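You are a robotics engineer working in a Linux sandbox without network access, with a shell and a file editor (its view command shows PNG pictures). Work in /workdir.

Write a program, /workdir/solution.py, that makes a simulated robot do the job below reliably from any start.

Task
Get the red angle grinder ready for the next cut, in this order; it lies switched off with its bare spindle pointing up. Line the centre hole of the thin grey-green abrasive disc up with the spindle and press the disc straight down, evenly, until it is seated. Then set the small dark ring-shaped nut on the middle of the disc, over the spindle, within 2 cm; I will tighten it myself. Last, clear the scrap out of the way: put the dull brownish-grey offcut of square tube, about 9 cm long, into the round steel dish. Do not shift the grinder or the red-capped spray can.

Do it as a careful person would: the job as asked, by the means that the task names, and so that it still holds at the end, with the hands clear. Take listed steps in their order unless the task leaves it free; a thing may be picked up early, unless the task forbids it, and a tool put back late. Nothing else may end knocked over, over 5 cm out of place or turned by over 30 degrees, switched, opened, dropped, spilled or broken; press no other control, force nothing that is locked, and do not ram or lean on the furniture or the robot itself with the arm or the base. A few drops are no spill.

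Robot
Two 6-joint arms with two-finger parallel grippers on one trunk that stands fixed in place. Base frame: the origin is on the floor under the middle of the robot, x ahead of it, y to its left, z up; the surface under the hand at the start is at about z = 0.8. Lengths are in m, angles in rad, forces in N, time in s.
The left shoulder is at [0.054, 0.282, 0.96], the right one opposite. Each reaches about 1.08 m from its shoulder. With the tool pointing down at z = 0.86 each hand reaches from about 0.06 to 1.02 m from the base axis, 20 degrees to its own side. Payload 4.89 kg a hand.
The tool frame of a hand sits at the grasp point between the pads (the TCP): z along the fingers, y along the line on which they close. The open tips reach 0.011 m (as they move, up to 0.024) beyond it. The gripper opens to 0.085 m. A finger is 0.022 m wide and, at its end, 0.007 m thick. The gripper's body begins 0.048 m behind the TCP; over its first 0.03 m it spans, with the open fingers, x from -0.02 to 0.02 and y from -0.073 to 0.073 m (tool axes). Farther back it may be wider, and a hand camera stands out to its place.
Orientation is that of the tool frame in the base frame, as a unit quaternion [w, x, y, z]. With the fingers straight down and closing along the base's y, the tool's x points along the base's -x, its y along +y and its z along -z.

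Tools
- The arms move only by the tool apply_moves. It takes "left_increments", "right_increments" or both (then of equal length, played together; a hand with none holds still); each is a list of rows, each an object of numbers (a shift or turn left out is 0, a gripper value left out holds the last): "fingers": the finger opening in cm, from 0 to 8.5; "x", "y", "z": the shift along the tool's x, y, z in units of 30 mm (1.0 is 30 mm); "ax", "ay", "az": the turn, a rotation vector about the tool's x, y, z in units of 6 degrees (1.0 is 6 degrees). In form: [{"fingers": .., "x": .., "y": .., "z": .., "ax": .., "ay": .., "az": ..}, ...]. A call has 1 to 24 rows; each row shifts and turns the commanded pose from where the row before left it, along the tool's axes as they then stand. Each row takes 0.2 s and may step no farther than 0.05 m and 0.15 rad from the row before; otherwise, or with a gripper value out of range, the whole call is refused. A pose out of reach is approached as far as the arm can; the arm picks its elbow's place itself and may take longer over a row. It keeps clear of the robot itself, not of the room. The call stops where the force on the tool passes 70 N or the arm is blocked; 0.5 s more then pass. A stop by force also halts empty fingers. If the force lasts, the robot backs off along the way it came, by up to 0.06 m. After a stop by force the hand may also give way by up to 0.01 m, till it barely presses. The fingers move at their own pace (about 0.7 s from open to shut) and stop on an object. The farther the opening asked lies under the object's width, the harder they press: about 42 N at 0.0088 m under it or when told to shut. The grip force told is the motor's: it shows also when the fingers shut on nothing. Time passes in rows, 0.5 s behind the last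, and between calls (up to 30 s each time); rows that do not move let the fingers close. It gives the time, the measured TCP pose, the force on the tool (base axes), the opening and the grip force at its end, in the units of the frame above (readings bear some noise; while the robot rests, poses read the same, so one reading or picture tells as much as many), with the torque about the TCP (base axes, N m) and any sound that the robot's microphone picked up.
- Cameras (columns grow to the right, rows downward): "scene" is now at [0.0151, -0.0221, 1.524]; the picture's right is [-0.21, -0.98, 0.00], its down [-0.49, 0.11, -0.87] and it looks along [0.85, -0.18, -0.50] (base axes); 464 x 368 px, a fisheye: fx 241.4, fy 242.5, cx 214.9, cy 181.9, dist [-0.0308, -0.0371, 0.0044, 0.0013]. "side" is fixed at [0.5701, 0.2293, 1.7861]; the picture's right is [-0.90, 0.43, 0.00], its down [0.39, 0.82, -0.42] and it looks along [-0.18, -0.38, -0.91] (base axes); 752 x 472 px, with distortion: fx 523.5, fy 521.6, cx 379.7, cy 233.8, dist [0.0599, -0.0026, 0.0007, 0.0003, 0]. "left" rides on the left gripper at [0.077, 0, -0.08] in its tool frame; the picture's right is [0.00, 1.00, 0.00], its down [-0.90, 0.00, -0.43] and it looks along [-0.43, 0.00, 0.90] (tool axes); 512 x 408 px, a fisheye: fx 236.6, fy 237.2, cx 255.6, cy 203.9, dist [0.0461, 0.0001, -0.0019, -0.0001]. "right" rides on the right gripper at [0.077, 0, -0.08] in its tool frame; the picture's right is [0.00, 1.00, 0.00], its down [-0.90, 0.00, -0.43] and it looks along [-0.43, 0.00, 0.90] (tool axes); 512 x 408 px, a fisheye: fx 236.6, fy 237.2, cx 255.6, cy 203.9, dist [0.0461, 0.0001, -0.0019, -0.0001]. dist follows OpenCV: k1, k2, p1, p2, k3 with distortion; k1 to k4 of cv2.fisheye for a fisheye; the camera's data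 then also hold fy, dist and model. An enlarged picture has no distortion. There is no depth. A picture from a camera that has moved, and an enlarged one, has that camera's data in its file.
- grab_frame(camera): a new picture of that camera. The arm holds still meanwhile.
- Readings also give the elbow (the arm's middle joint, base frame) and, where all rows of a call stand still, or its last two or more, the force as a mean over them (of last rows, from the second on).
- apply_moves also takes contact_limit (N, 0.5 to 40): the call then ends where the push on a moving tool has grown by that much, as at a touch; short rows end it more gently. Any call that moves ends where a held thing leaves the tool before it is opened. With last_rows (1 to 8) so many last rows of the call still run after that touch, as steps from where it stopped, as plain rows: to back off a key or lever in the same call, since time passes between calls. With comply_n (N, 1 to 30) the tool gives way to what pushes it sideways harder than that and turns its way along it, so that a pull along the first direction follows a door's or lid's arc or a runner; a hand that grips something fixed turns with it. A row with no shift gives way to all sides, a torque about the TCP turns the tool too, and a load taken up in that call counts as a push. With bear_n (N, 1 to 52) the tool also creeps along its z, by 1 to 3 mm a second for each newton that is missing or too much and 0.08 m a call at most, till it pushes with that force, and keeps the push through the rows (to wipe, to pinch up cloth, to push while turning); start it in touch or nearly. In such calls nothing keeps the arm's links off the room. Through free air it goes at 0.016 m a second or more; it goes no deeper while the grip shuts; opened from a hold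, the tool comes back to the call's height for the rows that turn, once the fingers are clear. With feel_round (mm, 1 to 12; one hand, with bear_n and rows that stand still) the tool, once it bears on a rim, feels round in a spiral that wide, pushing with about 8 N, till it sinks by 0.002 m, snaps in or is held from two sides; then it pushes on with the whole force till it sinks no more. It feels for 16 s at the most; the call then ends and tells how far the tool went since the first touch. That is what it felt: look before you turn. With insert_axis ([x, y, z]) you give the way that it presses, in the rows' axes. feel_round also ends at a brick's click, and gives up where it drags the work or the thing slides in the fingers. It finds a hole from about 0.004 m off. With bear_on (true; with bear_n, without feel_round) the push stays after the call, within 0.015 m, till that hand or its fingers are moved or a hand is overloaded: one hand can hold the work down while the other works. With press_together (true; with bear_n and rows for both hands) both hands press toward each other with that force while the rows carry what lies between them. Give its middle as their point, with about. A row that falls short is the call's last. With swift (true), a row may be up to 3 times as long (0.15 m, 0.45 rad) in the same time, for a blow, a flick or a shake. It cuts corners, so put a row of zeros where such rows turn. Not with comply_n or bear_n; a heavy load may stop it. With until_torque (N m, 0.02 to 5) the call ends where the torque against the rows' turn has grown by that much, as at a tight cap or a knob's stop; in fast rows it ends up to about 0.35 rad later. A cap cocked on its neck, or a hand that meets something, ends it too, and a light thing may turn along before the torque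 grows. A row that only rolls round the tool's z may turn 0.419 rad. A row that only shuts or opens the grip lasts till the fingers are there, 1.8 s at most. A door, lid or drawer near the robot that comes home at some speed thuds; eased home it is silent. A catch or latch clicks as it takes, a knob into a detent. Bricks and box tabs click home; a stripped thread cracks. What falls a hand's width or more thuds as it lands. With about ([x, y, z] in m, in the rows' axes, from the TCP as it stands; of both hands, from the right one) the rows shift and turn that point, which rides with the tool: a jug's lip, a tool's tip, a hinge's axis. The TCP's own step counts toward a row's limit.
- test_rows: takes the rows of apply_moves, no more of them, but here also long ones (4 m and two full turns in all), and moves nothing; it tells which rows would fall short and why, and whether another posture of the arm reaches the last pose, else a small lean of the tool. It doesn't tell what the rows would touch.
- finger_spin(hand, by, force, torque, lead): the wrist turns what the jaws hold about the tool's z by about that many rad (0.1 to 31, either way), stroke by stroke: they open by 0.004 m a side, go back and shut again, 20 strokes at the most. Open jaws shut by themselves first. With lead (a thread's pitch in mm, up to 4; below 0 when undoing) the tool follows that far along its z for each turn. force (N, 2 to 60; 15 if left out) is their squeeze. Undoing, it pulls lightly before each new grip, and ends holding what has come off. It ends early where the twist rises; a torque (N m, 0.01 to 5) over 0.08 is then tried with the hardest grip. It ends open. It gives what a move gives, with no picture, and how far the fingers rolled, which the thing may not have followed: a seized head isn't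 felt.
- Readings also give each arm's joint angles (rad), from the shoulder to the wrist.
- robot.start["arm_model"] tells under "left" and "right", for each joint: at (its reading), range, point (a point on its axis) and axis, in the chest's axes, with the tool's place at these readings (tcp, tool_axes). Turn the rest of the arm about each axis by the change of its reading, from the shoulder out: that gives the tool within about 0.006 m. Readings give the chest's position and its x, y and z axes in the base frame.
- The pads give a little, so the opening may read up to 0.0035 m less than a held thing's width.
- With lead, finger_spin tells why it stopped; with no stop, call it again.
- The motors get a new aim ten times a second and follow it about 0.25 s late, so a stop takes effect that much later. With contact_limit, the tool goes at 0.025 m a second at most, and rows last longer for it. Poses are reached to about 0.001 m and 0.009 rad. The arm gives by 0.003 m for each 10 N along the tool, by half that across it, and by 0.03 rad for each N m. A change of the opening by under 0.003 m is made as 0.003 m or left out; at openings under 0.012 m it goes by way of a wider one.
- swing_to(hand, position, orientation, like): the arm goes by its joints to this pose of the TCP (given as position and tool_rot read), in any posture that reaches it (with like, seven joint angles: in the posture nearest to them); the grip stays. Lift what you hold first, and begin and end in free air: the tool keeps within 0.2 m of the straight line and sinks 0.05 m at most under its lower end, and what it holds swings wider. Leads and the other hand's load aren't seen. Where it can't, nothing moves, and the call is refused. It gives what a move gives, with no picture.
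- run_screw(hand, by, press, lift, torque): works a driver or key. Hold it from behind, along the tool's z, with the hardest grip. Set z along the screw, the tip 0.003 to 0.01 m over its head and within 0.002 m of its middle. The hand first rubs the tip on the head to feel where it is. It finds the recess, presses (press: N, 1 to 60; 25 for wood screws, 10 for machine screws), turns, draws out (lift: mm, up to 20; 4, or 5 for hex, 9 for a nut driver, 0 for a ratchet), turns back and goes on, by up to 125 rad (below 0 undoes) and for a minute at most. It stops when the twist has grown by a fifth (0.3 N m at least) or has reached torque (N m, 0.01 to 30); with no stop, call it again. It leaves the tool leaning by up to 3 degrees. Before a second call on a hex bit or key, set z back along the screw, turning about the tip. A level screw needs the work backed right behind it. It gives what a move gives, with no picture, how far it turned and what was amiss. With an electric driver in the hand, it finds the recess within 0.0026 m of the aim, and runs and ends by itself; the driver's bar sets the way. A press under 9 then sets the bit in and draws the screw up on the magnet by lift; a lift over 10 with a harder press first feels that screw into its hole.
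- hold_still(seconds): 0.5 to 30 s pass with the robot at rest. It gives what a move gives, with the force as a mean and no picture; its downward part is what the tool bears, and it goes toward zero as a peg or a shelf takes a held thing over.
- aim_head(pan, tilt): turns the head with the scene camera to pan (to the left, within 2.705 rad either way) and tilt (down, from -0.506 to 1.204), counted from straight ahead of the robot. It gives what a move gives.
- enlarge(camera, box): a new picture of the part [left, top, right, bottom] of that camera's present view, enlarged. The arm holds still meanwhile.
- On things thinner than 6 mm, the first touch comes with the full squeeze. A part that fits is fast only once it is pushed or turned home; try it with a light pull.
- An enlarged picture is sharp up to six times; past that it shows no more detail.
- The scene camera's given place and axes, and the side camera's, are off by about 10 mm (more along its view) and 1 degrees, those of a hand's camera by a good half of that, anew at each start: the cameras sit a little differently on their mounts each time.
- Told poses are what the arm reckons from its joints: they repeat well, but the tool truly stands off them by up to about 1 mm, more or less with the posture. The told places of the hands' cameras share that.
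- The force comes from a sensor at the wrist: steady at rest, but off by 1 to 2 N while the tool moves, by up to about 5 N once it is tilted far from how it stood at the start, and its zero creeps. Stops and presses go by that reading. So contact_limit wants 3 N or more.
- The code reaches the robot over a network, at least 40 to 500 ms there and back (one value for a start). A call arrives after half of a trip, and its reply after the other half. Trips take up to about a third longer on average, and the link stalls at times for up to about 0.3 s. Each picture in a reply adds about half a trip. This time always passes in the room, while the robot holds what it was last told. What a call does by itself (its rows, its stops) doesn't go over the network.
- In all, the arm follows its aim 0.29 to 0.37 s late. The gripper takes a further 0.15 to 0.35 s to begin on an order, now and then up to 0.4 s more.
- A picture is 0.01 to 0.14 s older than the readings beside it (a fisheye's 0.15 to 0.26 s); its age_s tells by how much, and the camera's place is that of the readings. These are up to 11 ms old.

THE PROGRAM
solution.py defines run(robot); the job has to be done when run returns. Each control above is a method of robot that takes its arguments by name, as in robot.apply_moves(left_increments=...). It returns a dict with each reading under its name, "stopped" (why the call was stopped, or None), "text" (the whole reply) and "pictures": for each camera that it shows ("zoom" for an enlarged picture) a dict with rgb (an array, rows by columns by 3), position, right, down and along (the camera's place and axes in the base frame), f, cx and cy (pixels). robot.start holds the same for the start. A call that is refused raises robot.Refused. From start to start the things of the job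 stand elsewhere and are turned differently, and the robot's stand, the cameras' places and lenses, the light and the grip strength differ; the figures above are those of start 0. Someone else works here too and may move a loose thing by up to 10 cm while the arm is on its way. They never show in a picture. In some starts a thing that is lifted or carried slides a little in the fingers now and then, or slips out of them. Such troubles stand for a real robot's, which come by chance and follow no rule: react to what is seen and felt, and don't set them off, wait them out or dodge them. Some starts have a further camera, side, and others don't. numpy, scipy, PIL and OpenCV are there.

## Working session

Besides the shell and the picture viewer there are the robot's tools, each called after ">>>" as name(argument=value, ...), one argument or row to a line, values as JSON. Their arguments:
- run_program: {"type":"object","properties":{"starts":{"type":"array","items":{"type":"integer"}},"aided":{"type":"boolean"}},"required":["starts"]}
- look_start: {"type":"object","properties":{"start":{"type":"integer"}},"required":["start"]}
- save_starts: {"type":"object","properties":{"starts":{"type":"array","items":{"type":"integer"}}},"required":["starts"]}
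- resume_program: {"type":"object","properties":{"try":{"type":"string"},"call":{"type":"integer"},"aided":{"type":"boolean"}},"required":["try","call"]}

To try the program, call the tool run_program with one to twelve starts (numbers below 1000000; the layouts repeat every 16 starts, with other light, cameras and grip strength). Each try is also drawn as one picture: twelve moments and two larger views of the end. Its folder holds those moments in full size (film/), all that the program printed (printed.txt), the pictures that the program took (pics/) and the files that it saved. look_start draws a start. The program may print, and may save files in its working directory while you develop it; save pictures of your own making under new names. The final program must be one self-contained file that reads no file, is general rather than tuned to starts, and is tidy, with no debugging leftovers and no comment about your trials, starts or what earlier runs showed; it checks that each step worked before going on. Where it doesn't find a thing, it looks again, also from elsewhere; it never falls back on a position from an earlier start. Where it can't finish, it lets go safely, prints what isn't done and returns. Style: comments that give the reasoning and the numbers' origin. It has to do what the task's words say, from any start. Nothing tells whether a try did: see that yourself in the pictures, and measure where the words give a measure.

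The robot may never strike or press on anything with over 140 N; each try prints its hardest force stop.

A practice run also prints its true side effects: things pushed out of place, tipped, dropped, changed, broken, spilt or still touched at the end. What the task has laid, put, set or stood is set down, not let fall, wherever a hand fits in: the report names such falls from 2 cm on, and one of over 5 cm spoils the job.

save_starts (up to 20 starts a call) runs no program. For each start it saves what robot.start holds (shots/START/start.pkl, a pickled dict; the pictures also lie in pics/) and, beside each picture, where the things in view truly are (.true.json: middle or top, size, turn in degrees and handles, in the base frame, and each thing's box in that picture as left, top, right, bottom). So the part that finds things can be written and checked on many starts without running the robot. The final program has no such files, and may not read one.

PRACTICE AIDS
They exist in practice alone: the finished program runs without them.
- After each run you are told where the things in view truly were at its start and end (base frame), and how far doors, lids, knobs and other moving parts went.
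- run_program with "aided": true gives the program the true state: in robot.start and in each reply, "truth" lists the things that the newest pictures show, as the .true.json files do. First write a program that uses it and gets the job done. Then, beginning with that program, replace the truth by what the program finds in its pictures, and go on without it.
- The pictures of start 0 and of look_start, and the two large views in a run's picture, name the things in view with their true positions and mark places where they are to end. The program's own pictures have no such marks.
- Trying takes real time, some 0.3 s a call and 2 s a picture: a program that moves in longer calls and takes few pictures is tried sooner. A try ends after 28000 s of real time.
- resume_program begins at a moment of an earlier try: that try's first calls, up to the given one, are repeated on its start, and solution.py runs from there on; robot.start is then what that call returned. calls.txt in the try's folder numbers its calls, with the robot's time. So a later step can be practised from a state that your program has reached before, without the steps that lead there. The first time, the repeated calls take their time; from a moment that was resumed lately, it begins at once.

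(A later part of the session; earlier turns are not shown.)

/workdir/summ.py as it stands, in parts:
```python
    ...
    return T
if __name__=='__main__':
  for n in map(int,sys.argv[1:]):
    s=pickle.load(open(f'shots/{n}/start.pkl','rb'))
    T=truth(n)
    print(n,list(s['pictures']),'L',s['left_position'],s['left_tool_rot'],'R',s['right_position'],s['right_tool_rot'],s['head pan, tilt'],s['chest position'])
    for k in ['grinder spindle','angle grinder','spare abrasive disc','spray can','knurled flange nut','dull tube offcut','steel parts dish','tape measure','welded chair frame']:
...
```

```bash
cd /workdir; cat > mont.py <<'E'
import pickle,sys,cv2,numpy as np
def mont(ims,cols,path,scale=1):
    h=max(i.shape[0] for i in ims); w=max(i.shape[1] for i in ims)
    rows=(len(ims)+cols-1)//cols
    M=np.zeros((rows*h,cols*w,3),np.uint8)
    for k,i in enumerate(ims):
        if i.ndim==2: i=np.dstack([i]*3)
        M[(k//cols)*h:(k//cols)*h+i.shape[0],(k%cols)*w:(k%cols)*w+i.shape[1]]=i
    if scale!=1: M=cv2.resize(M,None,fx=scale,fy=scale,interpolation=cv2.INTER_AREA if scale<1 else cv2.INTER_CUBIC)
    cv2.imwrite(path,M[...,::-1])
if __name__=='__main__':
    cam=sys.argv[1]; ns=list(map(int,sys.argv[2:]))
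    ims=[]
    for n in ns:
        s=pickle.load(open(f'shots/{n}/start.pkl','rb'))
        if cam in s['pictures']:
            im=s['pictures'][cam]['rgb'].copy(); cv2.putText(im,str(n),(5,20),0,0.7,(255,255,0),2); ims.append(im)
    mont(ims,3,f'/tmp/m_{cam}.png')
E
python3 mont.py scene 0 1 2 3 4 5 6 7 8;python3 mont.py left 0 1 2 3 4 5 6 7 8;python3 mont.py right 0 1 2 3 4 5 6 7 8; python3 mont.py side 0 1 2 3 4 5
python3 -c "
import pickle
for n in range(20):
    s=pickle.load(open(f'shots/{n}/start.pkl','rb'))
    for c,p in s['pictures'].items(): print(n,c,p['rgb'].shape,p['position'],p['along'],p['f'],p['cx'],p['cy'],p.get('dist'),p.get('model'))
"
```

```text
0 scene (368, 464, 3) [ 0.0151 -0.0221  1.524 ] [ 0.8453 -0.1847 -0.5014] 241.4 214.9 181.9 [-0.0308 -0.0371  0.0044  0.0013] fisheye
0 right (408, 512, 3) [ 0.4351 -0.2283  1.2709] [ 4.300e-01  4.000e-04 -9.029e-01] 236.6 255.6 203.9 [ 0.0461  0.0001 -0.0019 -0.0001] fisheye
0 left (408, 512, 3) [0.5332 0.2632 1.2207] [ 4.321e-01  2.000e-04 -9.018e-01] 236.6 255.6 203.9 [ 0.0461  0.0001 -0.0019 -0.0001] fisheye
0 side (472, 752, 3) [0.5701 0.2293 1.7861] [-0.1802 -0.3784 -0.9079] 523.5 379.7 233.8 [ 0.0599 -0.0026  0.0007  0.0003  0.    ] radial
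1 scene (368, 464, 3) [ 0.0017 -0.051   1.5177] [ 0.72   -0.4194 -0.5529] 241.4 214.9 181.9 [-0.0308 -0.0371  0.0044  0.0013] fisheye
1 right (408, 512, 3) [ 0.4167 -0.2632  1.3214] [ 0.4307  0.0012 -0.9025] 236.6 255.6 203.9 [ 0.0461  0.0001 -0.0019 -0.0001] fisheye
1 left (408, 512, 3) [0.3866 0.1024 1.2956] [ 4.298e-01  7.000e-04 -9.029e-01] 236.6 255.6 203.9 [ 0.0461  0.0001 -0.0019 -0.0001] fisheye
1 side (472, 752, 3) [ 0.735  -0.0391  1.7382] [-0.4063 -0.069  -0.9111] 479.1 379.7 233.8 [ 0.0599 -0.0026  0.0007  0.0003  0.    ] radial
2 scene (368, 464, 3) [ 0.0079 -0.0331  1.5132] [ 0.7618 -0.2682 -0.5897] 241.4 214.9 181.9 [-0.0308 -0.0371  0.0044  0.0013] fisheye
2 right (408, 512, 3) [ 0.4768 -0.2315  1.2663] [ 4.308e-01 -6.000e-04 -9.025e-01] 236.6 255.6 203.9 [ 0.0461  0.0001 -0.0019 -0.0001] fisheye
2 left (408, 512, 3) [0.3563 0.1931 1.3268] [ 4.305e-01 -9.000e-04 -9.026e-01] 236.6 255.6 203.9 [ 0.0461  0.0001 -0.0019 -0.0001] fisheye
2 side (472, 752, 3) [ 0.1474 -0.0808  2.1116] [ 0.285   0.0575 -0.9568] 630.1 379.7 233.8 [ 0.0599 -0.0026  0.0007  0.0003  0.    ] radial
3 scene (368, 464, 3) [-0.0286 -0.0317  1.4692] [ 0.3564 -0.1968 -0.9134] 241.4 214.9 181.9 [-0.0308 -0.0371  0.0044  0.0013] fisheye
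3 right (408, 512, 3) [ 0.4537 -0.1735  1.22  ] [ 4.299e-01 -8.000e-04 -9.028e-01] 236.6 255.6 203.9 [ 0.0461  0.0001 -0.0019 -0.0001] fisheye
3 left (408, 512, 3) [0.4457 0.2032 1.2337] [ 0.4298 -0.0013 -0.9029] 236.6 255.6 203.9 [ 0.0461  0.0001 -0.0019 -0.0001] fisheye
3 side (472, 752, 3) [0.4243 0.1328 1.7946] [ 0.0094 -0.2107 -0.9775] 625.3 379.7 233.8 [ 0.0599 -0.0026  0.0007  0.0003  0.    ] radial
4 scene (368, 464, 3) [-0.0071 -0.0131  1.4826] [ 0.5588 -0.0925 -0.8241] 241.4 214.9 181.9 [-0.0308 -0.0371  0.0044  0.0013] fisheye
4 right (408, 512, 3) [ 0.5507 -0.3196  1.223 ] [ 0.4321  0.0022 -0.9019] 236.6 255.6 203.9 [ 0.0461  0.0001 -0.0019 -0.0001] fisheye
4 left (408, 512, 3) [0.4921 0.1895 1.2443] [ 0.4328  0.0011 -0.9015] 236.6 255.6 203.9 [ 0.0461  0.0001 -0.0019 -0.0001] fisheye
4 side (472, 752, 3) [ 0.3171 -0.0144  1.8375] [ 0.1366 -0.0288 -0.9902] 431.9 379.7 233.8 [ 0.0599 -0.0026  0.0007  0.0003  0.    ] radial
5 scene (368, 464, 3) [-0.0098 -0.0363  1.4875] [ 0.5553 -0.2645 -0.7885] 241.4 214.9 181.9 [-0.0308 -0.0371  0.0044  0.0013] fisheye
5 right (408, 512, 3) [ 0.3717 -0.1544  1.321 ] [ 4.303e-01  5.000e-04 -9.028e-01] 236.6 255.6 203.9 [ 0.0461  0.0001 -0.0019 -0.0001] fisheye
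5 left (408, 512, 3) [0.442  0.2132 1.237 ] [ 4.301e-01  5.000e-04 -9.028e-01] 236.6 255.6 203.9 [ 0.0461  0.0001 -0.0019 -0.0001] fisheye
5 side (472, 752, 3) [0.6548 0.0737 1.7878] [-0.2992 -0.1636 -0.9401] 527.9 379.7 233.8 [ 0.0599 -0.0026  0.0007  0.0003  0.    ] radial
6 scene (368, 464, 3) [-0.0249 -0.0424  1.4767] [ 0.413  -0.2865 -0.8645] 241.4 214.9 181.9 [-0.0308 -0.0371  0.0044  0.0013] fisheye
6 right (408, 512, 3) [ 0.412  -0.2713  1.2407] [ 4.289e-01 -5.000e-04 -9.034e-01] 236.6 255.6 203.9 [ 0.0461  0.0001 -0.0019 -0.0001] fisheye
6 left (408, 512, 3) [0.4512 0.1874 1.2464] [ 4.285e-01 -5.000e-04 -9.035e-01] 236.6 255.6 203.9 [ 0.0461  0.0001 -0.0019 -0.0001] fisheye
6 side (472, 752, 3) [ 0.272  -0.0808  1.7935] [ 0.1769  0.0489 -0.983 ] 406.7 379.7 233.8 [ 0.0599 -0.0026  0.0007  0.0003  0.    ] radial
7 scene (368, 464, 3) [ 1.2000e-03 -3.9600e-02  1.5053e+00] [ 0.6894 -0.3129 -0.6533] 241.4 214.9 181.9 [-0.0308 -0.0371  0.0044  0.0013] fisheye
7 right (408, 512, 3) [ 0.4525 -0.1861  1.2414] [ 0.4277  0.0019 -0.9039] 236.6 255.6 203.9 [ 0.0461  0.0001 -0.0019 -0.0001] fisheye
7 left (408, 512, 3) [0.3476 0.2111 1.3226] [ 0.4301  0.0012 -0.9028] 236.6 255.6 203.9 [ 0.0461  0.0001 -0.0019 -0.0001] fisheye
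7 side (472, 752, 3) [ 0.0746 -0.1048  1.7512] [ 0.3538  0.1279 -0.9265] 411.0 379.7 233.8 [ 0.0599 -0.0026  0.0007  0.0003  0.    ] radial
8 scene (368, 464, 3) [1.2000e-03 2.8000e-02 1.4976e+00] [ 0.6678  0.2147 -0.7127] 241.4 214.9 181.9 [-0.0308 -0.0371  0.0044  0.0013] fisheye
8 right (408, 512, 3) [ 0.3536 -0.201   1.3142] [ 0.4302  0.0016 -0.9028] 236.6 255.6 203.9 [ 0.0461  0.0001 -0.0019 -0.0001] fisheye
8 left (408, 512, 3) [0.4216 0.2563 1.293 ] [ 0.4295  0.002  -0.9031] 236.6 255.6 203.9 [ 0.0461  0.0001 -0.0019 -0.0001] fisheye
8 side (472, 752, 3) [0.7022 0.0396 1.7918] [-0.3008 -0.0124 -0.9536] 460.4 379.7 233.8 [ 0.0599 -0.0026  0.0007  0.0003  0.    ] radial
9 scene (368, 464, 3) [-0.0018 -0.0296  1.4942] [ 0.636  -0.2234 -0.7386] 241.4 214.9 181.9 [-0.0308 -0.0371  0.0044  0.0013] fisheye
9 right (408, 512, 3) [ 0.4554 -0.1742  1.2291] [ 0.43    0.002  -0.9028] 236.6 255.6 203.9 [ 0.0461  0.0001 -0.0019 -0.0001] fisheye
9 left (408, 512, 3) [0.3722 0.1499 1.3146] [ 0.4306 -0.0013 -0.9025] 236.6 255.6 203.9 [ 0.0461  0.0001 -0.0019 -0.0001] fisheye
9 side (472, 752, 3) [ 0.1924 -0.0268  1.7721] [ 0.3116  0.0229 -0.9499] 403.9 379.7 233.8 [ 0.0599 -0.0026  0.0007  0.0003  0.    ] radial
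10 scene (368, 464, 3) [-2.2300e-02 -1.2000e-03  1.4679e+00] [ 0.3884 -0.0075 -0.9215] 241.4 214.9 181.9 [-0.0308 -0.0371  0.0044  0.0013] fisheye
10 right (408, 512, 3) [ 0.4943 -0.2783  1.2241] [ 0.4315  0.001  -0.9021] 236.6 255.6 203.9 [ 0.0461  0.0001 -0.0019 -0.0001] fisheye
10 left (408, 512, 3) [0.4454 0.2015 1.2885] [ 4.305e-01  2.000e-04 -9.026e-01] 236.6 255.6 203.9 [ 0.0461  0.0001 -0.0019 -0.0001] fisheye
10 side (472, 752, 3) [0.0998 0.0465 1.757 ] [ 0.4183 -0.1149 -0.901 ] 468.6 379.7 233.8 [ 0.0599 -0.0026  0.0007  0.0003  0.    ] radial
11 scene (368, 464, 3) [0.0084 0.0223 1.5073] [ 0.75    0.1773 -0.6373] 241.4 214.9 181.9 [-0.0308 -0.0371  0.0044  0.0013] fisheye
11 right (408, 512, 3) [ 0.442  -0.2134  1.2254] [ 0.4289  0.0026 -0.9034] 236.6 255.6 203.9 [ 0.0461  0.0001 -0.0019 -0.0001] fisheye
11 left (408, 512, 3) [0.4835 0.2625 1.2736] [ 0.43    0.0011 -0.9028] 236.6 255.6 203.9 [ 0.0461  0.0001 -0.0019 -0.0001] fisheye
11 side (472, 752, 3) [ 0.1695 -0.1943  1.7617] [ 0.2923  0.2216 -0.9303] 408.4 379.7 233.8 [ 0.0599 -0.0026  0.0007  0.0003  0.    ] radial
12 scene (368, 464, 3) [-0.0038 -0.0056  1.4827] [ 0.5803 -0.0395 -0.8134] 241.4 214.9 181.9 [-0.0308 -0.0371  0.0044  0.0013] fisheye
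12 right (408, 512, 3) [ 0.443  -0.2093  1.2716] [ 4.288e-01 -3.000e-04 -9.034e-01] 236.6 255.6 203.9 [ 0.0461  0.0001 -0.0019 -0.0001] fisheye
12 left (408, 512, 3) [0.4408 0.2165 1.2801] [ 4.290e-01 -6.000e-04 -9.033e-01] 236.6 255.6 203.9 [ 0.0461  0.0001 -0.0019 -0.0001] fisheye
12 side (472, 752, 3) [ 0.3133 -0.0609  1.8129] [ 0.0073  0.0118 -0.9999] 340.6 379.7 233.8 [ 0.0599 -0.0026  0.0007  0.0003  0.    ] radial
13 scene (368, 464, 3) [-0.0338 -0.0361  1.4675] [ 0.3153 -0.218  -0.9236] 241.4 214.9 181.9 [-0.0308 -0.0371  0.0044  0.0013] fisheye
13 right (408, 512, 3) [ 0.4941 -0.1901  1.241 ] [ 0.4302 -0.001  -0.9028] 236.6 255.6 203.9 [ 0.0461  0.0001 -0.0019 -0.0001] fisheye
13 left (408, 512, 3) [0.4493 0.1938 1.2797] [ 0.4308 -0.0015 -0.9024] 236.6 255.6 203.9 [ 0.0461  0.0001 -0.0019 -0.0001] fisheye
13 side (472, 752, 3) [0.2425 0.134  1.7692] [ 0.2083 -0.2543 -0.9444] 454.8 379.7 233.8 [ 0.0599 -0.0026  0.0007  0.0003  0.    ] radial
14 scene (368, 464, 3) [0.012  0.0084 1.5106] [ 0.7889  0.0673 -0.6108] 241.4 214.9 181.9 [-0.0308 -0.0371  0.0044  0.0013] fisheye
14 right (408, 512, 3) [ 0.4346 -0.2288  1.2683] [ 4.293e-01 -1.000e-04 -9.031e-01] 236.6 255.6 203.9 [ 0.0461  0.0001 -0.0019 -0.0001] fisheye
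14 left (408, 512, 3) [0.4665 0.2888 1.2581] [ 4.298e-01 -3.000e-04 -9.029e-01] 236.6 255.6 203.9 [ 0.0461  0.0001 -0.0019 -0.0001] fisheye
14 side (472, 752, 3) [ 0.2657 -0.1105  1.8181] [ 0.1405  0.1053 -0.9845] 380.0 379.7 233.8 [ 0.0599 -0.0026  0.0007  0.0003  0.    ] radial
15 scene (368, 464, 3) [ 0.0054 -0.0366  1.5108] [ 0.7359 -0.2949 -0.6095] 241.4 214.9 181.9 [-0.0308 -0.0371  0.0044  0.0013] fisheye
15 right (408, 512, 3) [ 0.4178 -0.2647  1.2918] [ 0.4293  0.001  -0.9032] 236.6 255.6 203.9 [ 0.0461  0.0001 -0.0019 -0.0001] fisheye
15 left (408, 512, 3) [0.3772 0.1362 1.313 ] [ 0.4292  0.0017 -0.9032] 236.6 255.6 203.9 [ 0.0461  0.0001 -0.0019 -0.0001] fisheye
15 side (472, 752, 3) [ 0.3565 -0.1878  1.7949] [ 0.0503  0.1988 -0.9787] 574.0 379.7 233.8 [ 0.0599 -0.0026  0.0007  0.0003  0.    ] radial
16 scene (368, 464, 3) [0.0157 0.0134 1.5212] [ 0.8442  0.1111 -0.5244] 241.4 214.9 181.9 [-0.0308 -0.0371  0.0044  0.0013] fisheye
16 right (408, 512, 3) [ 0.4519 -0.3005  1.2271] [ 4.312e-01 -3.000e-04 -9.022e-01] 236.6 255.6 203.9 [ 0.0461  0.0001 -0.0019 -0.0001] fisheye
16 left (408, 512, 3) [0.528  0.2276 1.2281] [ 4.322e-01 -1.000e-04 -9.018e-01] 236.6 255.6 203.9 [ 0.0461  0.0001 -0.0019 -0.0001] fisheye
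16 side (472, 752, 3) [ 0.1194 -0.0848  1.7821] [ 0.373   0.0467 -0.9267] 418.1 379.7 233.8 [ 0.0599 -0.0026  0.0007  0.0003  0.    ] radial
17 scene (368, 464, 3) [-0.0195 -0.0036  1.4699] [ 0.417  -0.0225 -0.9086] 241.4 214.9 181.9 [-0.0308 -0.0371  0.0044  0.0013] fisheye
17 right (408, 512, 3) [ 0.3857 -0.3157  1.3208] [ 0.4307 -0.0014 -0.9025] 236.6 255.6 203.9 [ 0.0461  0.0001 -0.0019 -0.0001] fisheye
17 left (408, 512, 3) [0.3677 0.165  1.2954] [ 4.311e-01 -7.000e-04 -9.023e-01] 236.6 255.6 203.9 [ 0.0461  0.0001 -0.0019 -0.0001] fisheye
17 side (472, 752, 3) [ 0.5999 -0.0775  1.7851] [-0.2181  0.0174 -0.9758] 456.8 379.7 233.8 [ 0.0599 -0.0026  0.0007  0.0003  0.    ] radial
18 scene (368, 464, 3) [-0.02   -0.0445  1.482 ] [ 0.4646 -0.3136 -0.8281] 241.4 214.9 181.9 [-0.0308 -0.0371  0.0044  0.0013] fisheye
18 right (408, 512, 3) [ 0.3694 -0.1587  1.2944] [ 4.309e-01 -5.000e-04 -9.024e-01] 236.6 255.6 203.9 [ 0.0461  0.0001 -0.0019 -0.0001] fisheye
18 left (408, 512, 3) [0.4489 0.1961 1.241 ] [ 4.309e-01  3.000e-04 -9.024e-01] 236.6 255.6 203.9 [ 0.0461  0.0001 -0.0019 -0.0001] fisheye
18 side (472, 752, 3) [ 0.7671 -0.1663  1.7441] [-0.313   0.172  -0.9341] 488.1 379.7 233.8 [ 0.0599 -0.0026  0.0007  0.0003  0.    ] radial
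19 scene (368, 464, 3) [0.0047 0.0343 1.5073] [ 0.7213  0.2724 -0.6368] 241.4 214.9 181.9 [-0.0308 -0.0371  0.0044  0.0013] fisheye
19 right (408, 512, 3) [ 0.4484 -0.1954  1.2641] [ 4.319e-01  6.000e-04 -9.019e-01] 236.6 255.6 203.9 [ 0.0461  0.0001 -0.0019 -0.0001] fisheye
19 left (408, 512, 3) [0.3618 0.1799 1.3039] [ 4.323e-01  8.000e-04 -9.017e-01] 236.6 255.6 203.9 [ 0.0461  0.0001 -0.0019 -0.0001] fisheye
19 side (472, 752, 3) [0.4193 0.092  1.7955] [ 0.0068 -0.1494 -0.9888] 630.1 379.7 233.8 [ 0.0599 -0.0026  0.0007  0.0003  0.    ] radial
```

View /tmp/m_scene.png

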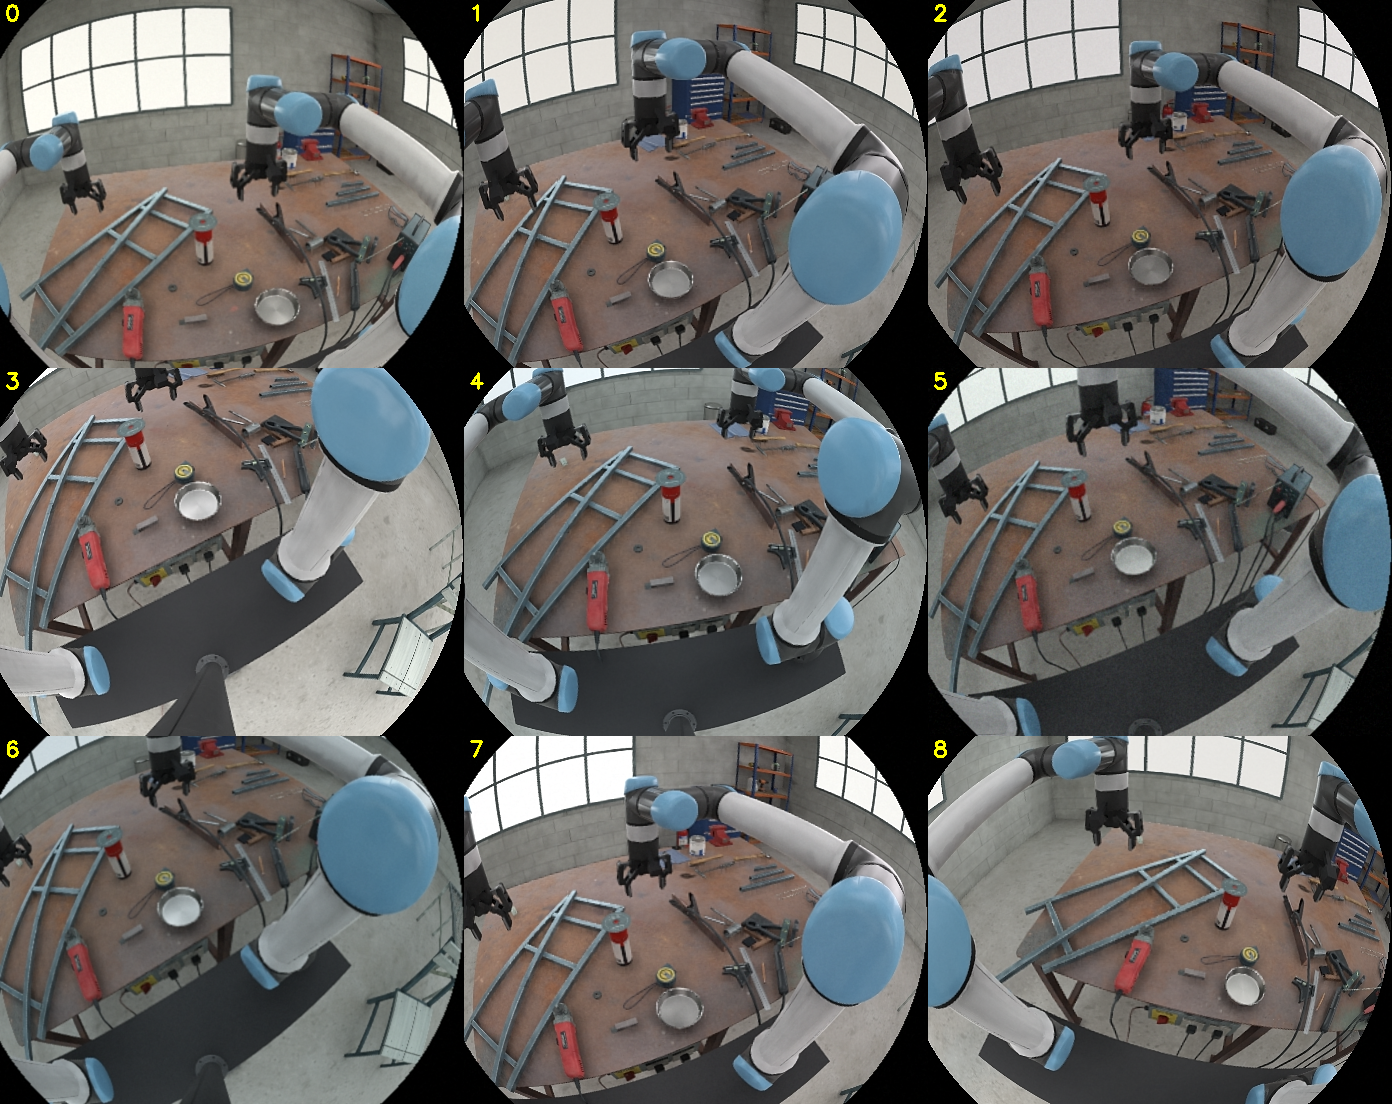

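View /tmp/m_left.png

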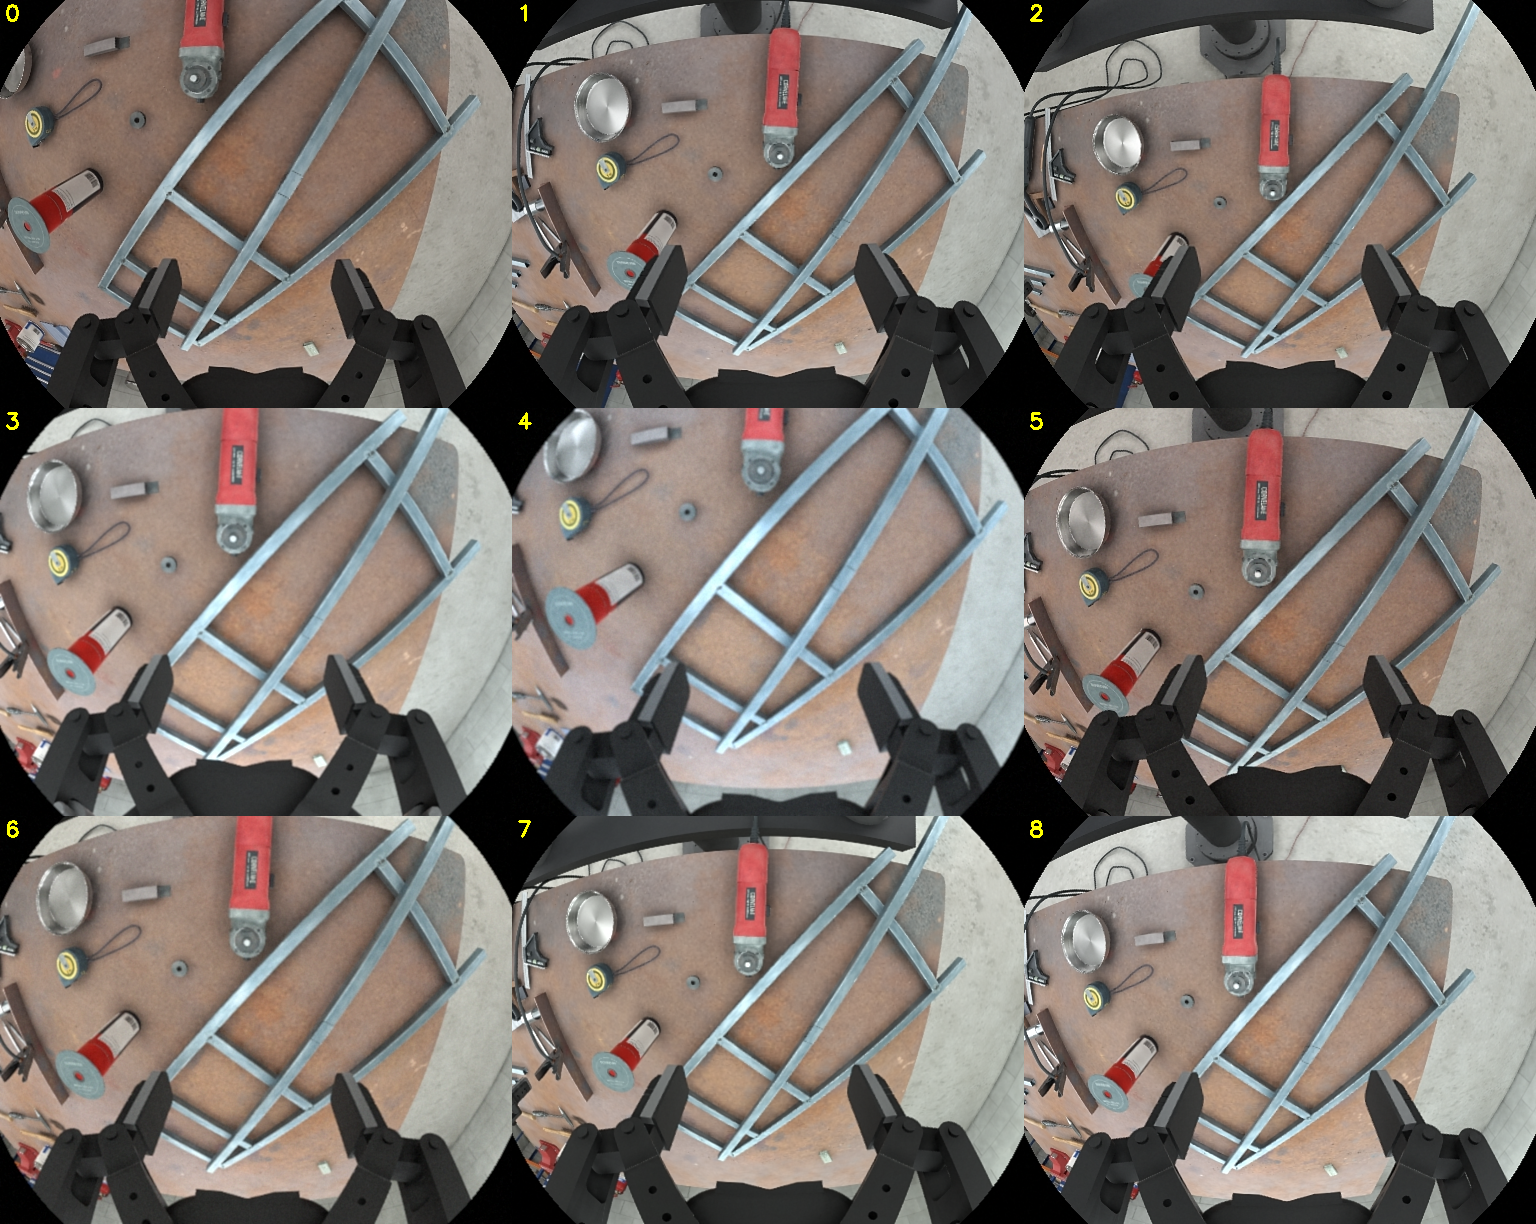

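View /tmp/m_right.png

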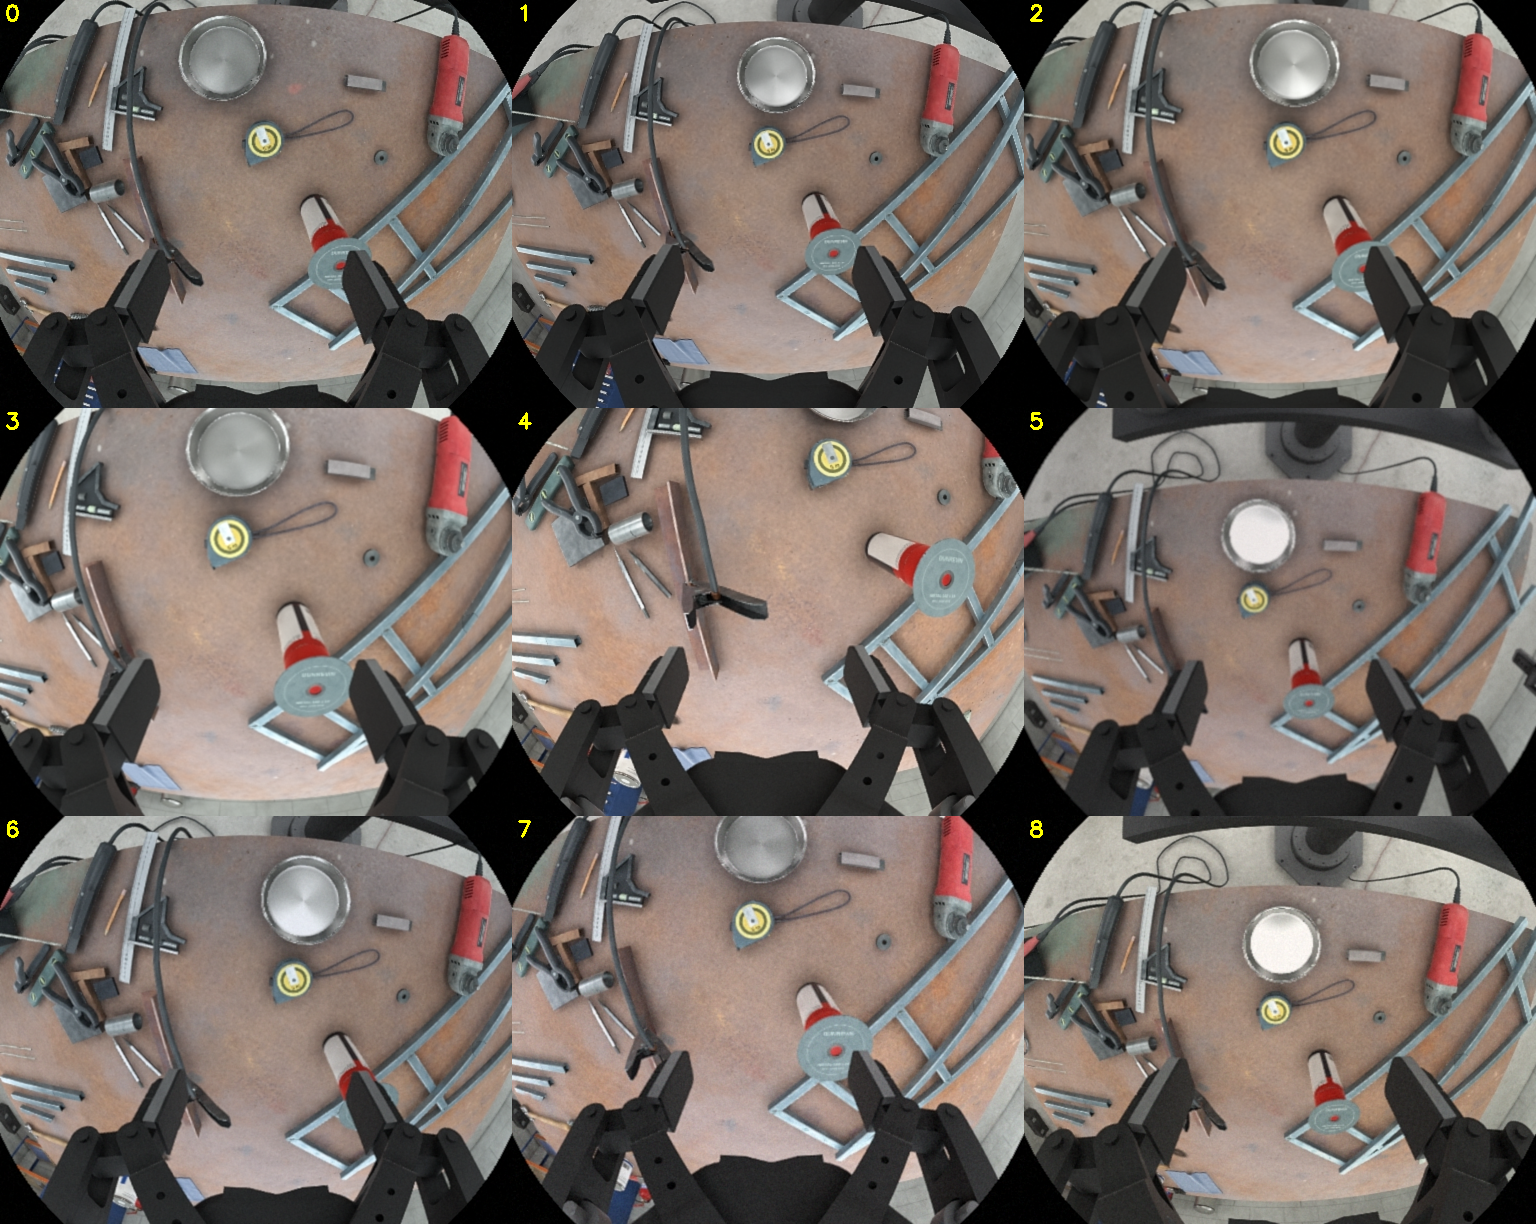

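```bash
cd /workdir; cat > solution.py <<'E'
import numpy as np, pickle, cv2
from scipy.spatial.transform import Rotation as Rot
DOWN=np.array([[-1.,0,0],[0,1,0],[0,0,-1]])
def qmat(q): return Rot.from_quat([q[1],q[2],q[3],q[0]]).as_matrix()
def Rz(a): return Rot.from_rotvec([0,0,a]).as_matrix()
class B:
    def __init__(s,robot): s.r=robot; s.last=robot.start; s.n=0
    def pose(s,h): return np.array(s.last[h+'_position']),qmat(s.last[h+'_tool_rot'])
    def rows(s,h,p,R,step=0.04,ang=0.14,fingers=None):
        p0,R0=s.pose(h)
        rv=Rot.from_matrix(R0.T@R).as_rotvec()
        n=int(max(1,np.ceil(np.linalg.norm(p-p0)/step),np.ceil(np.linalg.norm(rv)/ang)))
        out=[];Rc=R0
        for i in range(n):
            d=Rc.T@(p-p0)/n/0.03; a=rv/n/np.radians(6)
            r=dict(x=d[0],y=d[1],z=d[2],ax=a[0],ay=a[1],az=a[2])
            if fingers is not None: r['fingers']=fingers
            out.append({k:float(v) for k,v in r.items()}); Rc=Rc@Rot.from_rotvec(rv/n).as_matrix()
        return out
    def go(s,h,p,R,**k):
        rows=s.rows(h,np.array(p,float),R,fingers=k.pop('fingers',None))
        for i in range(0,len(rows),24):
            s.last=s.r.apply_moves(**{h+'_increments':rows[i:i+24]},**k)
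        print(h,p,'->',s.last[h+'_position'],s.last['stopped'],s.last['t'],list(s.last.get('pictures',{})))
    def save(s,r,name):
        pickle.dump(r,open(name+'.pkl','wb'))
def run(robot):
    b=B(robot)
    T={t['name']:t for t in robot.start['truth']} if isinstance(robot.start['truth'],list) else robot.start['truth']
    print(T.keys())
    sp=np.array(T['grinder spindle']['centre'])
    b.go('left',sp+[0.03,0,0.06],DOWN)
    print(b.last['text'])
    r=robot.grab_frame(camera='left'); print(r['text']); b.save(r,'a')
    r=robot.enlarge(camera='left',box=[196,130,316,250]); print(r['text'],{k:v for k,v in r['pictures']['zoom'].items() if k!='rgb'},r['pictures']['zoom']['rgb'].shape); b.save(r,'b')
    b.go('left',sp+[0,0.15,0.25],DOWN)
    d=np.array(T['spare abrasive disc']['centre'])
    b.go('right',d+[0.0,0,0.08],DOWN)
    r=robot.grab_frame(camera='right'); b.save(r,'c')
    r=robot.enlarge(camera='right',box=[156,100,356,300]); b.save(r,'d')
    n=np.array(T['knurled flange nut']['centre'])
    b.go('right',n+[0.0,0,0.28],DOWN)
    b.go('right',n+[0.0,0,0.08],DOWN)
    r=robot.grab_frame(camera='right'); b.save(r,'e')
    r=robot.enlarge(camera='right',box=[206,130,306,230]); b.save(r,'f')
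    r=robot.enlarge(camera='right',box=[400,60,512,200]); b.save(r,'g')
    n=np.array(T['dull tube offcut']['centre'])
    b.go('right',n+[0.0,0,0.1],DOWN)
    r=robot.grab_frame(camera='right'); b.save(r,'h')
    # side view of spindle
    R=np.array([[0,0,0],[0,0,0],[0,0,0.]])
    z=np.array([0,np.cos(0.35),-np.sin(0.35)]); y=np.array([1.,0,0]); x=np.cross(y,z)
    if x[2]<0: y=-y;x=-x
    R=np.stack([x,y,z],1)
    b.go('right',sp+[0.0,-0.1,0.2],DOWN)
    b.go('right',sp+[0.0,-0.1,0.2],R)
    b.go('right',sp+[0.0,-0.12,0.03],R)
    print(b.last['text'])
    r=robot.grab_frame(camera='right'); b.save(r,'i')
    r=robot.enlarge(camera='right',box=[206,110,306,210]); b.save(r,'j')
    r=robot.grab_frame(camera='side'); b.save(r,'k')
E
```

```text
(no output)
```

>>> run_program(
  starts=[0],
  aided=true,
)

```text
start 0: the program ran to its end; ended at 20 s after 20 calls; force stops 0; side effects: none; picture: runs/002_start0/film.png
truly, at the start (base frame, m): grinder spindle middle [0.492, 0.175, 0.875], turned to -0.0 degrees (shut 0.0, open 360.0); knurled flange nut middle [0.55, 0.04, 0.804], turned 90.0 degrees; spare abrasive disc middle [0.67, -0.1, 1.0], turned 90.0 degrees; dull tube offcut middle [0.4, -0.014, 0.81], turned 90.0 degrees; steel parts dish middle [0.371, -0.288, 0.821], turned -87.0 degrees; lid middle [0.67, -0.1, 0.973], turned 90.0 degrees; marked wedge middle [0.665, 0.319, 0.838], turned 152.0 degrees; spindle lock button middle [0.524, 0.173, 0.842], slid to -0.0 (shut 0.0, open 0.004); welded chair frame middle [0.726, 0.276, 0.813], turned 138.0 degrees; tape measure middle [0.521, -0.218, 0.818], turned 113.0 degrees; spray can middle [0.67, -0.1, 0.889], turned 90.0 degrees; tape hook middle [0.568, -0.244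, 0.818], slid to -0.0 (shut 0.0, open 1.0); grinder switch middle [0.394, 0.213, 0.83], slid to 0.0 (shut 0.0, open 0.013); angle grinder middle [0.371, 0.181, 0.834], turned -3.0 degrees; earth clamp middle [0.727, -0.385, 0.909], turned 96.0 degrees; earth clamp lever middle [0.733, -0.433, 0.926], turned to -0.3 degrees (shut -4.0, open 36.0)
truly, at the end (base frame, m): grinder spindle middle [0.492, 0.175, 0.875], turned to -0.0 degrees (shut 0.0, open 360.0); knurled flange nut middle [0.55, 0.04, 0.804], turned 90.0 degrees; spare abrasive disc middle [0.67, -0.1, 1.0], turned 90.0 degrees; dull tube offcut middle [0.4, -0.014, 0.81], turned 90.0 degrees; steel parts dish middle [0.371, -0.288, 0.821], turned -87.0 degrees; spindle lock button middle [0.524, 0.173, 0.842], slid to -0.0 (shut 0.0, open 0.004); angle grinder middle [0.371, 0.181, 0.834], turned -3.0 degrees; wrist strap middle [0.494, -0.106, 0.803]; grinder switch middle [0.394, 0.213, 0.83], slid to 0.0 (shut 0.0, open 0.013); spray can middle [0.67, -0.1, 0.889], turned 90.0 degrees; lid middle [0.67, -0.1, 0.973], turned 90.0 degrees; tape measure middle [0.521, -0.218, 0.818], turned 113.0 degrees; tape hook middle [0.568, -0.244, 0.818], slid to -0.0 (shut 0.0, open 1.0); marked wedge middle [0.665, 0.319, 0.838], turned 152.0 degrees; mains switch middle [0.272, 0.04, 0.655], turned to 90.0 degrees (shut 0.0, open 90.0); welded chair frame middle [0.726, 0.276, 0.813], turned 138.0 degrees
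truly, parts that move: grinder spindle turns from 0 (shut) to 360 (open) degrees: -0 at the start, -0 to -0 on the way, -0 at the end; spindle lock button slides from 0 (shut) to 4 (open) mm: -0 at the start, -0 to -0 on the way, -0 at the end; tape hook slides from 0 (shut) to 1000 (open) mm: -0 at the start, -0 to -0 on the way, -0 at the end; grinder switch slides from 0 (shut) to 13 (open) mm: 0 at the start, 0 to 0 on the way, 0 at the end; earth clamp lever turns from -4 (shut) to 36 (open) degrees: -0.3 at the start, -0.3 to -0.3 on the way, -0.3 at the end; long tube tail turns from -30 (shut) to 90 (open) degrees: -0 at the start, -0 to -0 on the way, -0 at the end; mains switch turns from 0 (shut) to 90 (open) degrees: 90 at the start, 90 to 90 on the way, 90 at the end
2, 0.1748, 0.9348] None 1.9 []
t: 1.9
left_position: [0.5222, 0.1748, 0.9348]
left_tool_rot: [0.0, 0.0, 1.0, 0.001]
left_contact_force: [0.0, 0.8, -0.4]
left_torque: [-0.12, 0.01, 0.0]
left_opening: 0.0853
left_grasp_force: 0.0
left_joint angles: [0.23, 0.166, 0.0, 1.948, 2.114, 1.573, 0.229]
left_elbow: [0.127, 0.397, 1.379]
right_position: [0.5114, -0.2292, 1.1911]
right_tool_rot: [-0.001, 0.001, 1.0, 0.001]
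right_contact_force: [0.0, 0.0, -0.1]
right_torque: [-0.01, 0.0, 0.0]
right_opening: 0.0853
right_grasp_force: 0.1
right_joint angles: [0.122, -0.04, 0.0, 1.487, 1.443, 1.569, 0.124]
right_elbow: [0.0418, -0.4149, 1.385]
left joints allow a turn about the tool's z of: [3.142, -2.793]
chest position: [-0.0001, 0.0001, 0.9599]
chest axes: [[1.0, 0.0, 0.0], [0.0, 1.0, 0.0], [0.0, 0.0, 1.0]]
head pan, tilt: [-0.215, 0.525]
taken
4.06 times; it has an f, cx and cy of its own {'position': array([0.446 , 0.175 , 1.0159]), 'right': array([5.e-04, 1.e+00, 7.e-04]), 'down': array([ 9.017e-01, -8.000e-04,  4.322e-01]), 'along': array([ 4.322e-01,  4.000e-04, -9.017e-01]), 'f': 961.6, 'cx': 254.1, 'cy': 316.7, 'age_s': 0.19} (512, 512, 3)
left [0.492 0.325 1.125] -> [0.4918, 0.3258, 1.1245] None 4.3 []
right [ 0.67 -0.1   1.08] -> [0.6697, -0.1003, 1.08] None 6.2 []
right [0.55  0.04  1.084] -> [0.5493, 0.0403, 1.0845] None 8.4 []
right [0.55  0.04  0.884] -> [0.5509, 0.0387, 0.8833] None 10.5 []
right [ 0.4   -0.014  0.91 ] -> [0.3999, -0.0142, 0.9103] None 12.6 []
right [0.492 0.075 1.075] -> [0.492, 0.0758, 1.0742] None 14.7 []
right [0.492 0.075 1.075] -> [0.4923, 0.0748, 1.0757] None 18.2 []
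right [0.492 0.055 0.905] -> [0.4908, 0.0556, 0.9047] None 19.9 []
t: 19.9
left_position: [0.4919, 0.3256, 1.1243]
left_tool_rot: [0.0, 0.0, 1.0, 0.0]
left_contact_force: [-0.4, 0.5, 0.5]
left_torque: [-0.07, -0.05, 0.0]
left_opening: 0.0853
left_grasp_force: 0.1
left_joint angles: [-0.093, -0.168, 0.0, 1.77, 1.604, 1.571, -0.093]
left_elbow: [-0.0099, 0.4061, 1.3791]
right_position: [0.4908, 0.0556, 0.9047]
right_tool_rot: [-0.407, 0.579, 0.577, 0.407]
right_contact_force: [4.1, 2.8, 0.5]
right_torque: [-0.19, 0.22, 0.54]
right_opening: 0.0853
right_grasp_force: 0.0
right_joint angles: [0.25, 0.656, 0.0, 2.129, 3.391, 0.422, 2.222]
right_elbow: [0.3099, -0.349, 1.2971]
right joints allow a turn about the tool's z of: [0.873, -5.236]
chest position: [-0.0001, 0.0001, 0.9599]
chest axes: [[1.0, 0.0, 0.0], [0.0, 1.0, 0.0], [0.0, 0.0, 1.0]]
head pan, tilt: [-0.215, 0.525]
```

```bash
cd /workdir; ls -R runs/002_start0 | head -60; cat runs/002_start0/calls.txt | cut -c1-200; python3 - <<'E'
import pickle,cv2
from mont import mont
ims=[]
for n in 'abcdefghijk':
    r=pickle.load(open(f'runs/002_start0/{n}.pkl','rb'))
    ims.append(list(r['pictures'].values())[0]['rgb'])
mont(ims[:6],3,'/tmp/a.png'); mont(ims[6:10],2,'/tmp/b.png')
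E
```

```text
runs/002_start0:
a.pkl
b.pkl
c.pkl
calls.txt
d.pkl
e.pkl
f.pkl
film
film.png
g.pkl
h.pkl
i.pkl
j.pkl
k.pkl
pics
printed.txt
solution.py

runs/002_start0/film:
00_0s.png
01_0s.png
02_6s.png
03_6s.png
04_6s.png
05_13s.png
06_13s.png
07_18s.png
08_18s.png
09_18s.png
10_20s.png
11_20s.png

runs/002_start0/pics:
000_left.json
000_left.png
000_right.json
000_right.png
000_scene.json
000_scene.png
000_side.json
000_side.png
002_left.json
002_left.png
003_zoom.json
003_zoom.png
007_right.json
007_right.png
008_zoom.json
008_zoom.png
011_right.json
011_right.png
012_zoom.json
012_zoom.png
013_zoom.json
013_zoom.png
016_right.json
016_right.png
021_right.json
021_right.png
1 1.9 s apply_moves
2 2.0 s grab_frame
3 2.2 s enlarge
4 4.3 s apply_moves
5 6.2 s apply_moves
6 6.5 s grab_frame
7 6.6 s enlarge
8 8.4 s apply_moves
9 10.5 s apply_moves
10 10.6 s grab_frame
11 10.7 s enlarge
12 10.9 s enlarge
13 12.6 s apply_moves
14 12.7 s grab_frame
15 14.7 s apply_moves
16 18.2 s apply_moves
17 19.9 s apply_moves
18 20.0 s grab_frame
19 20.1 s enlarge
20 20.3 s grab_frame
```

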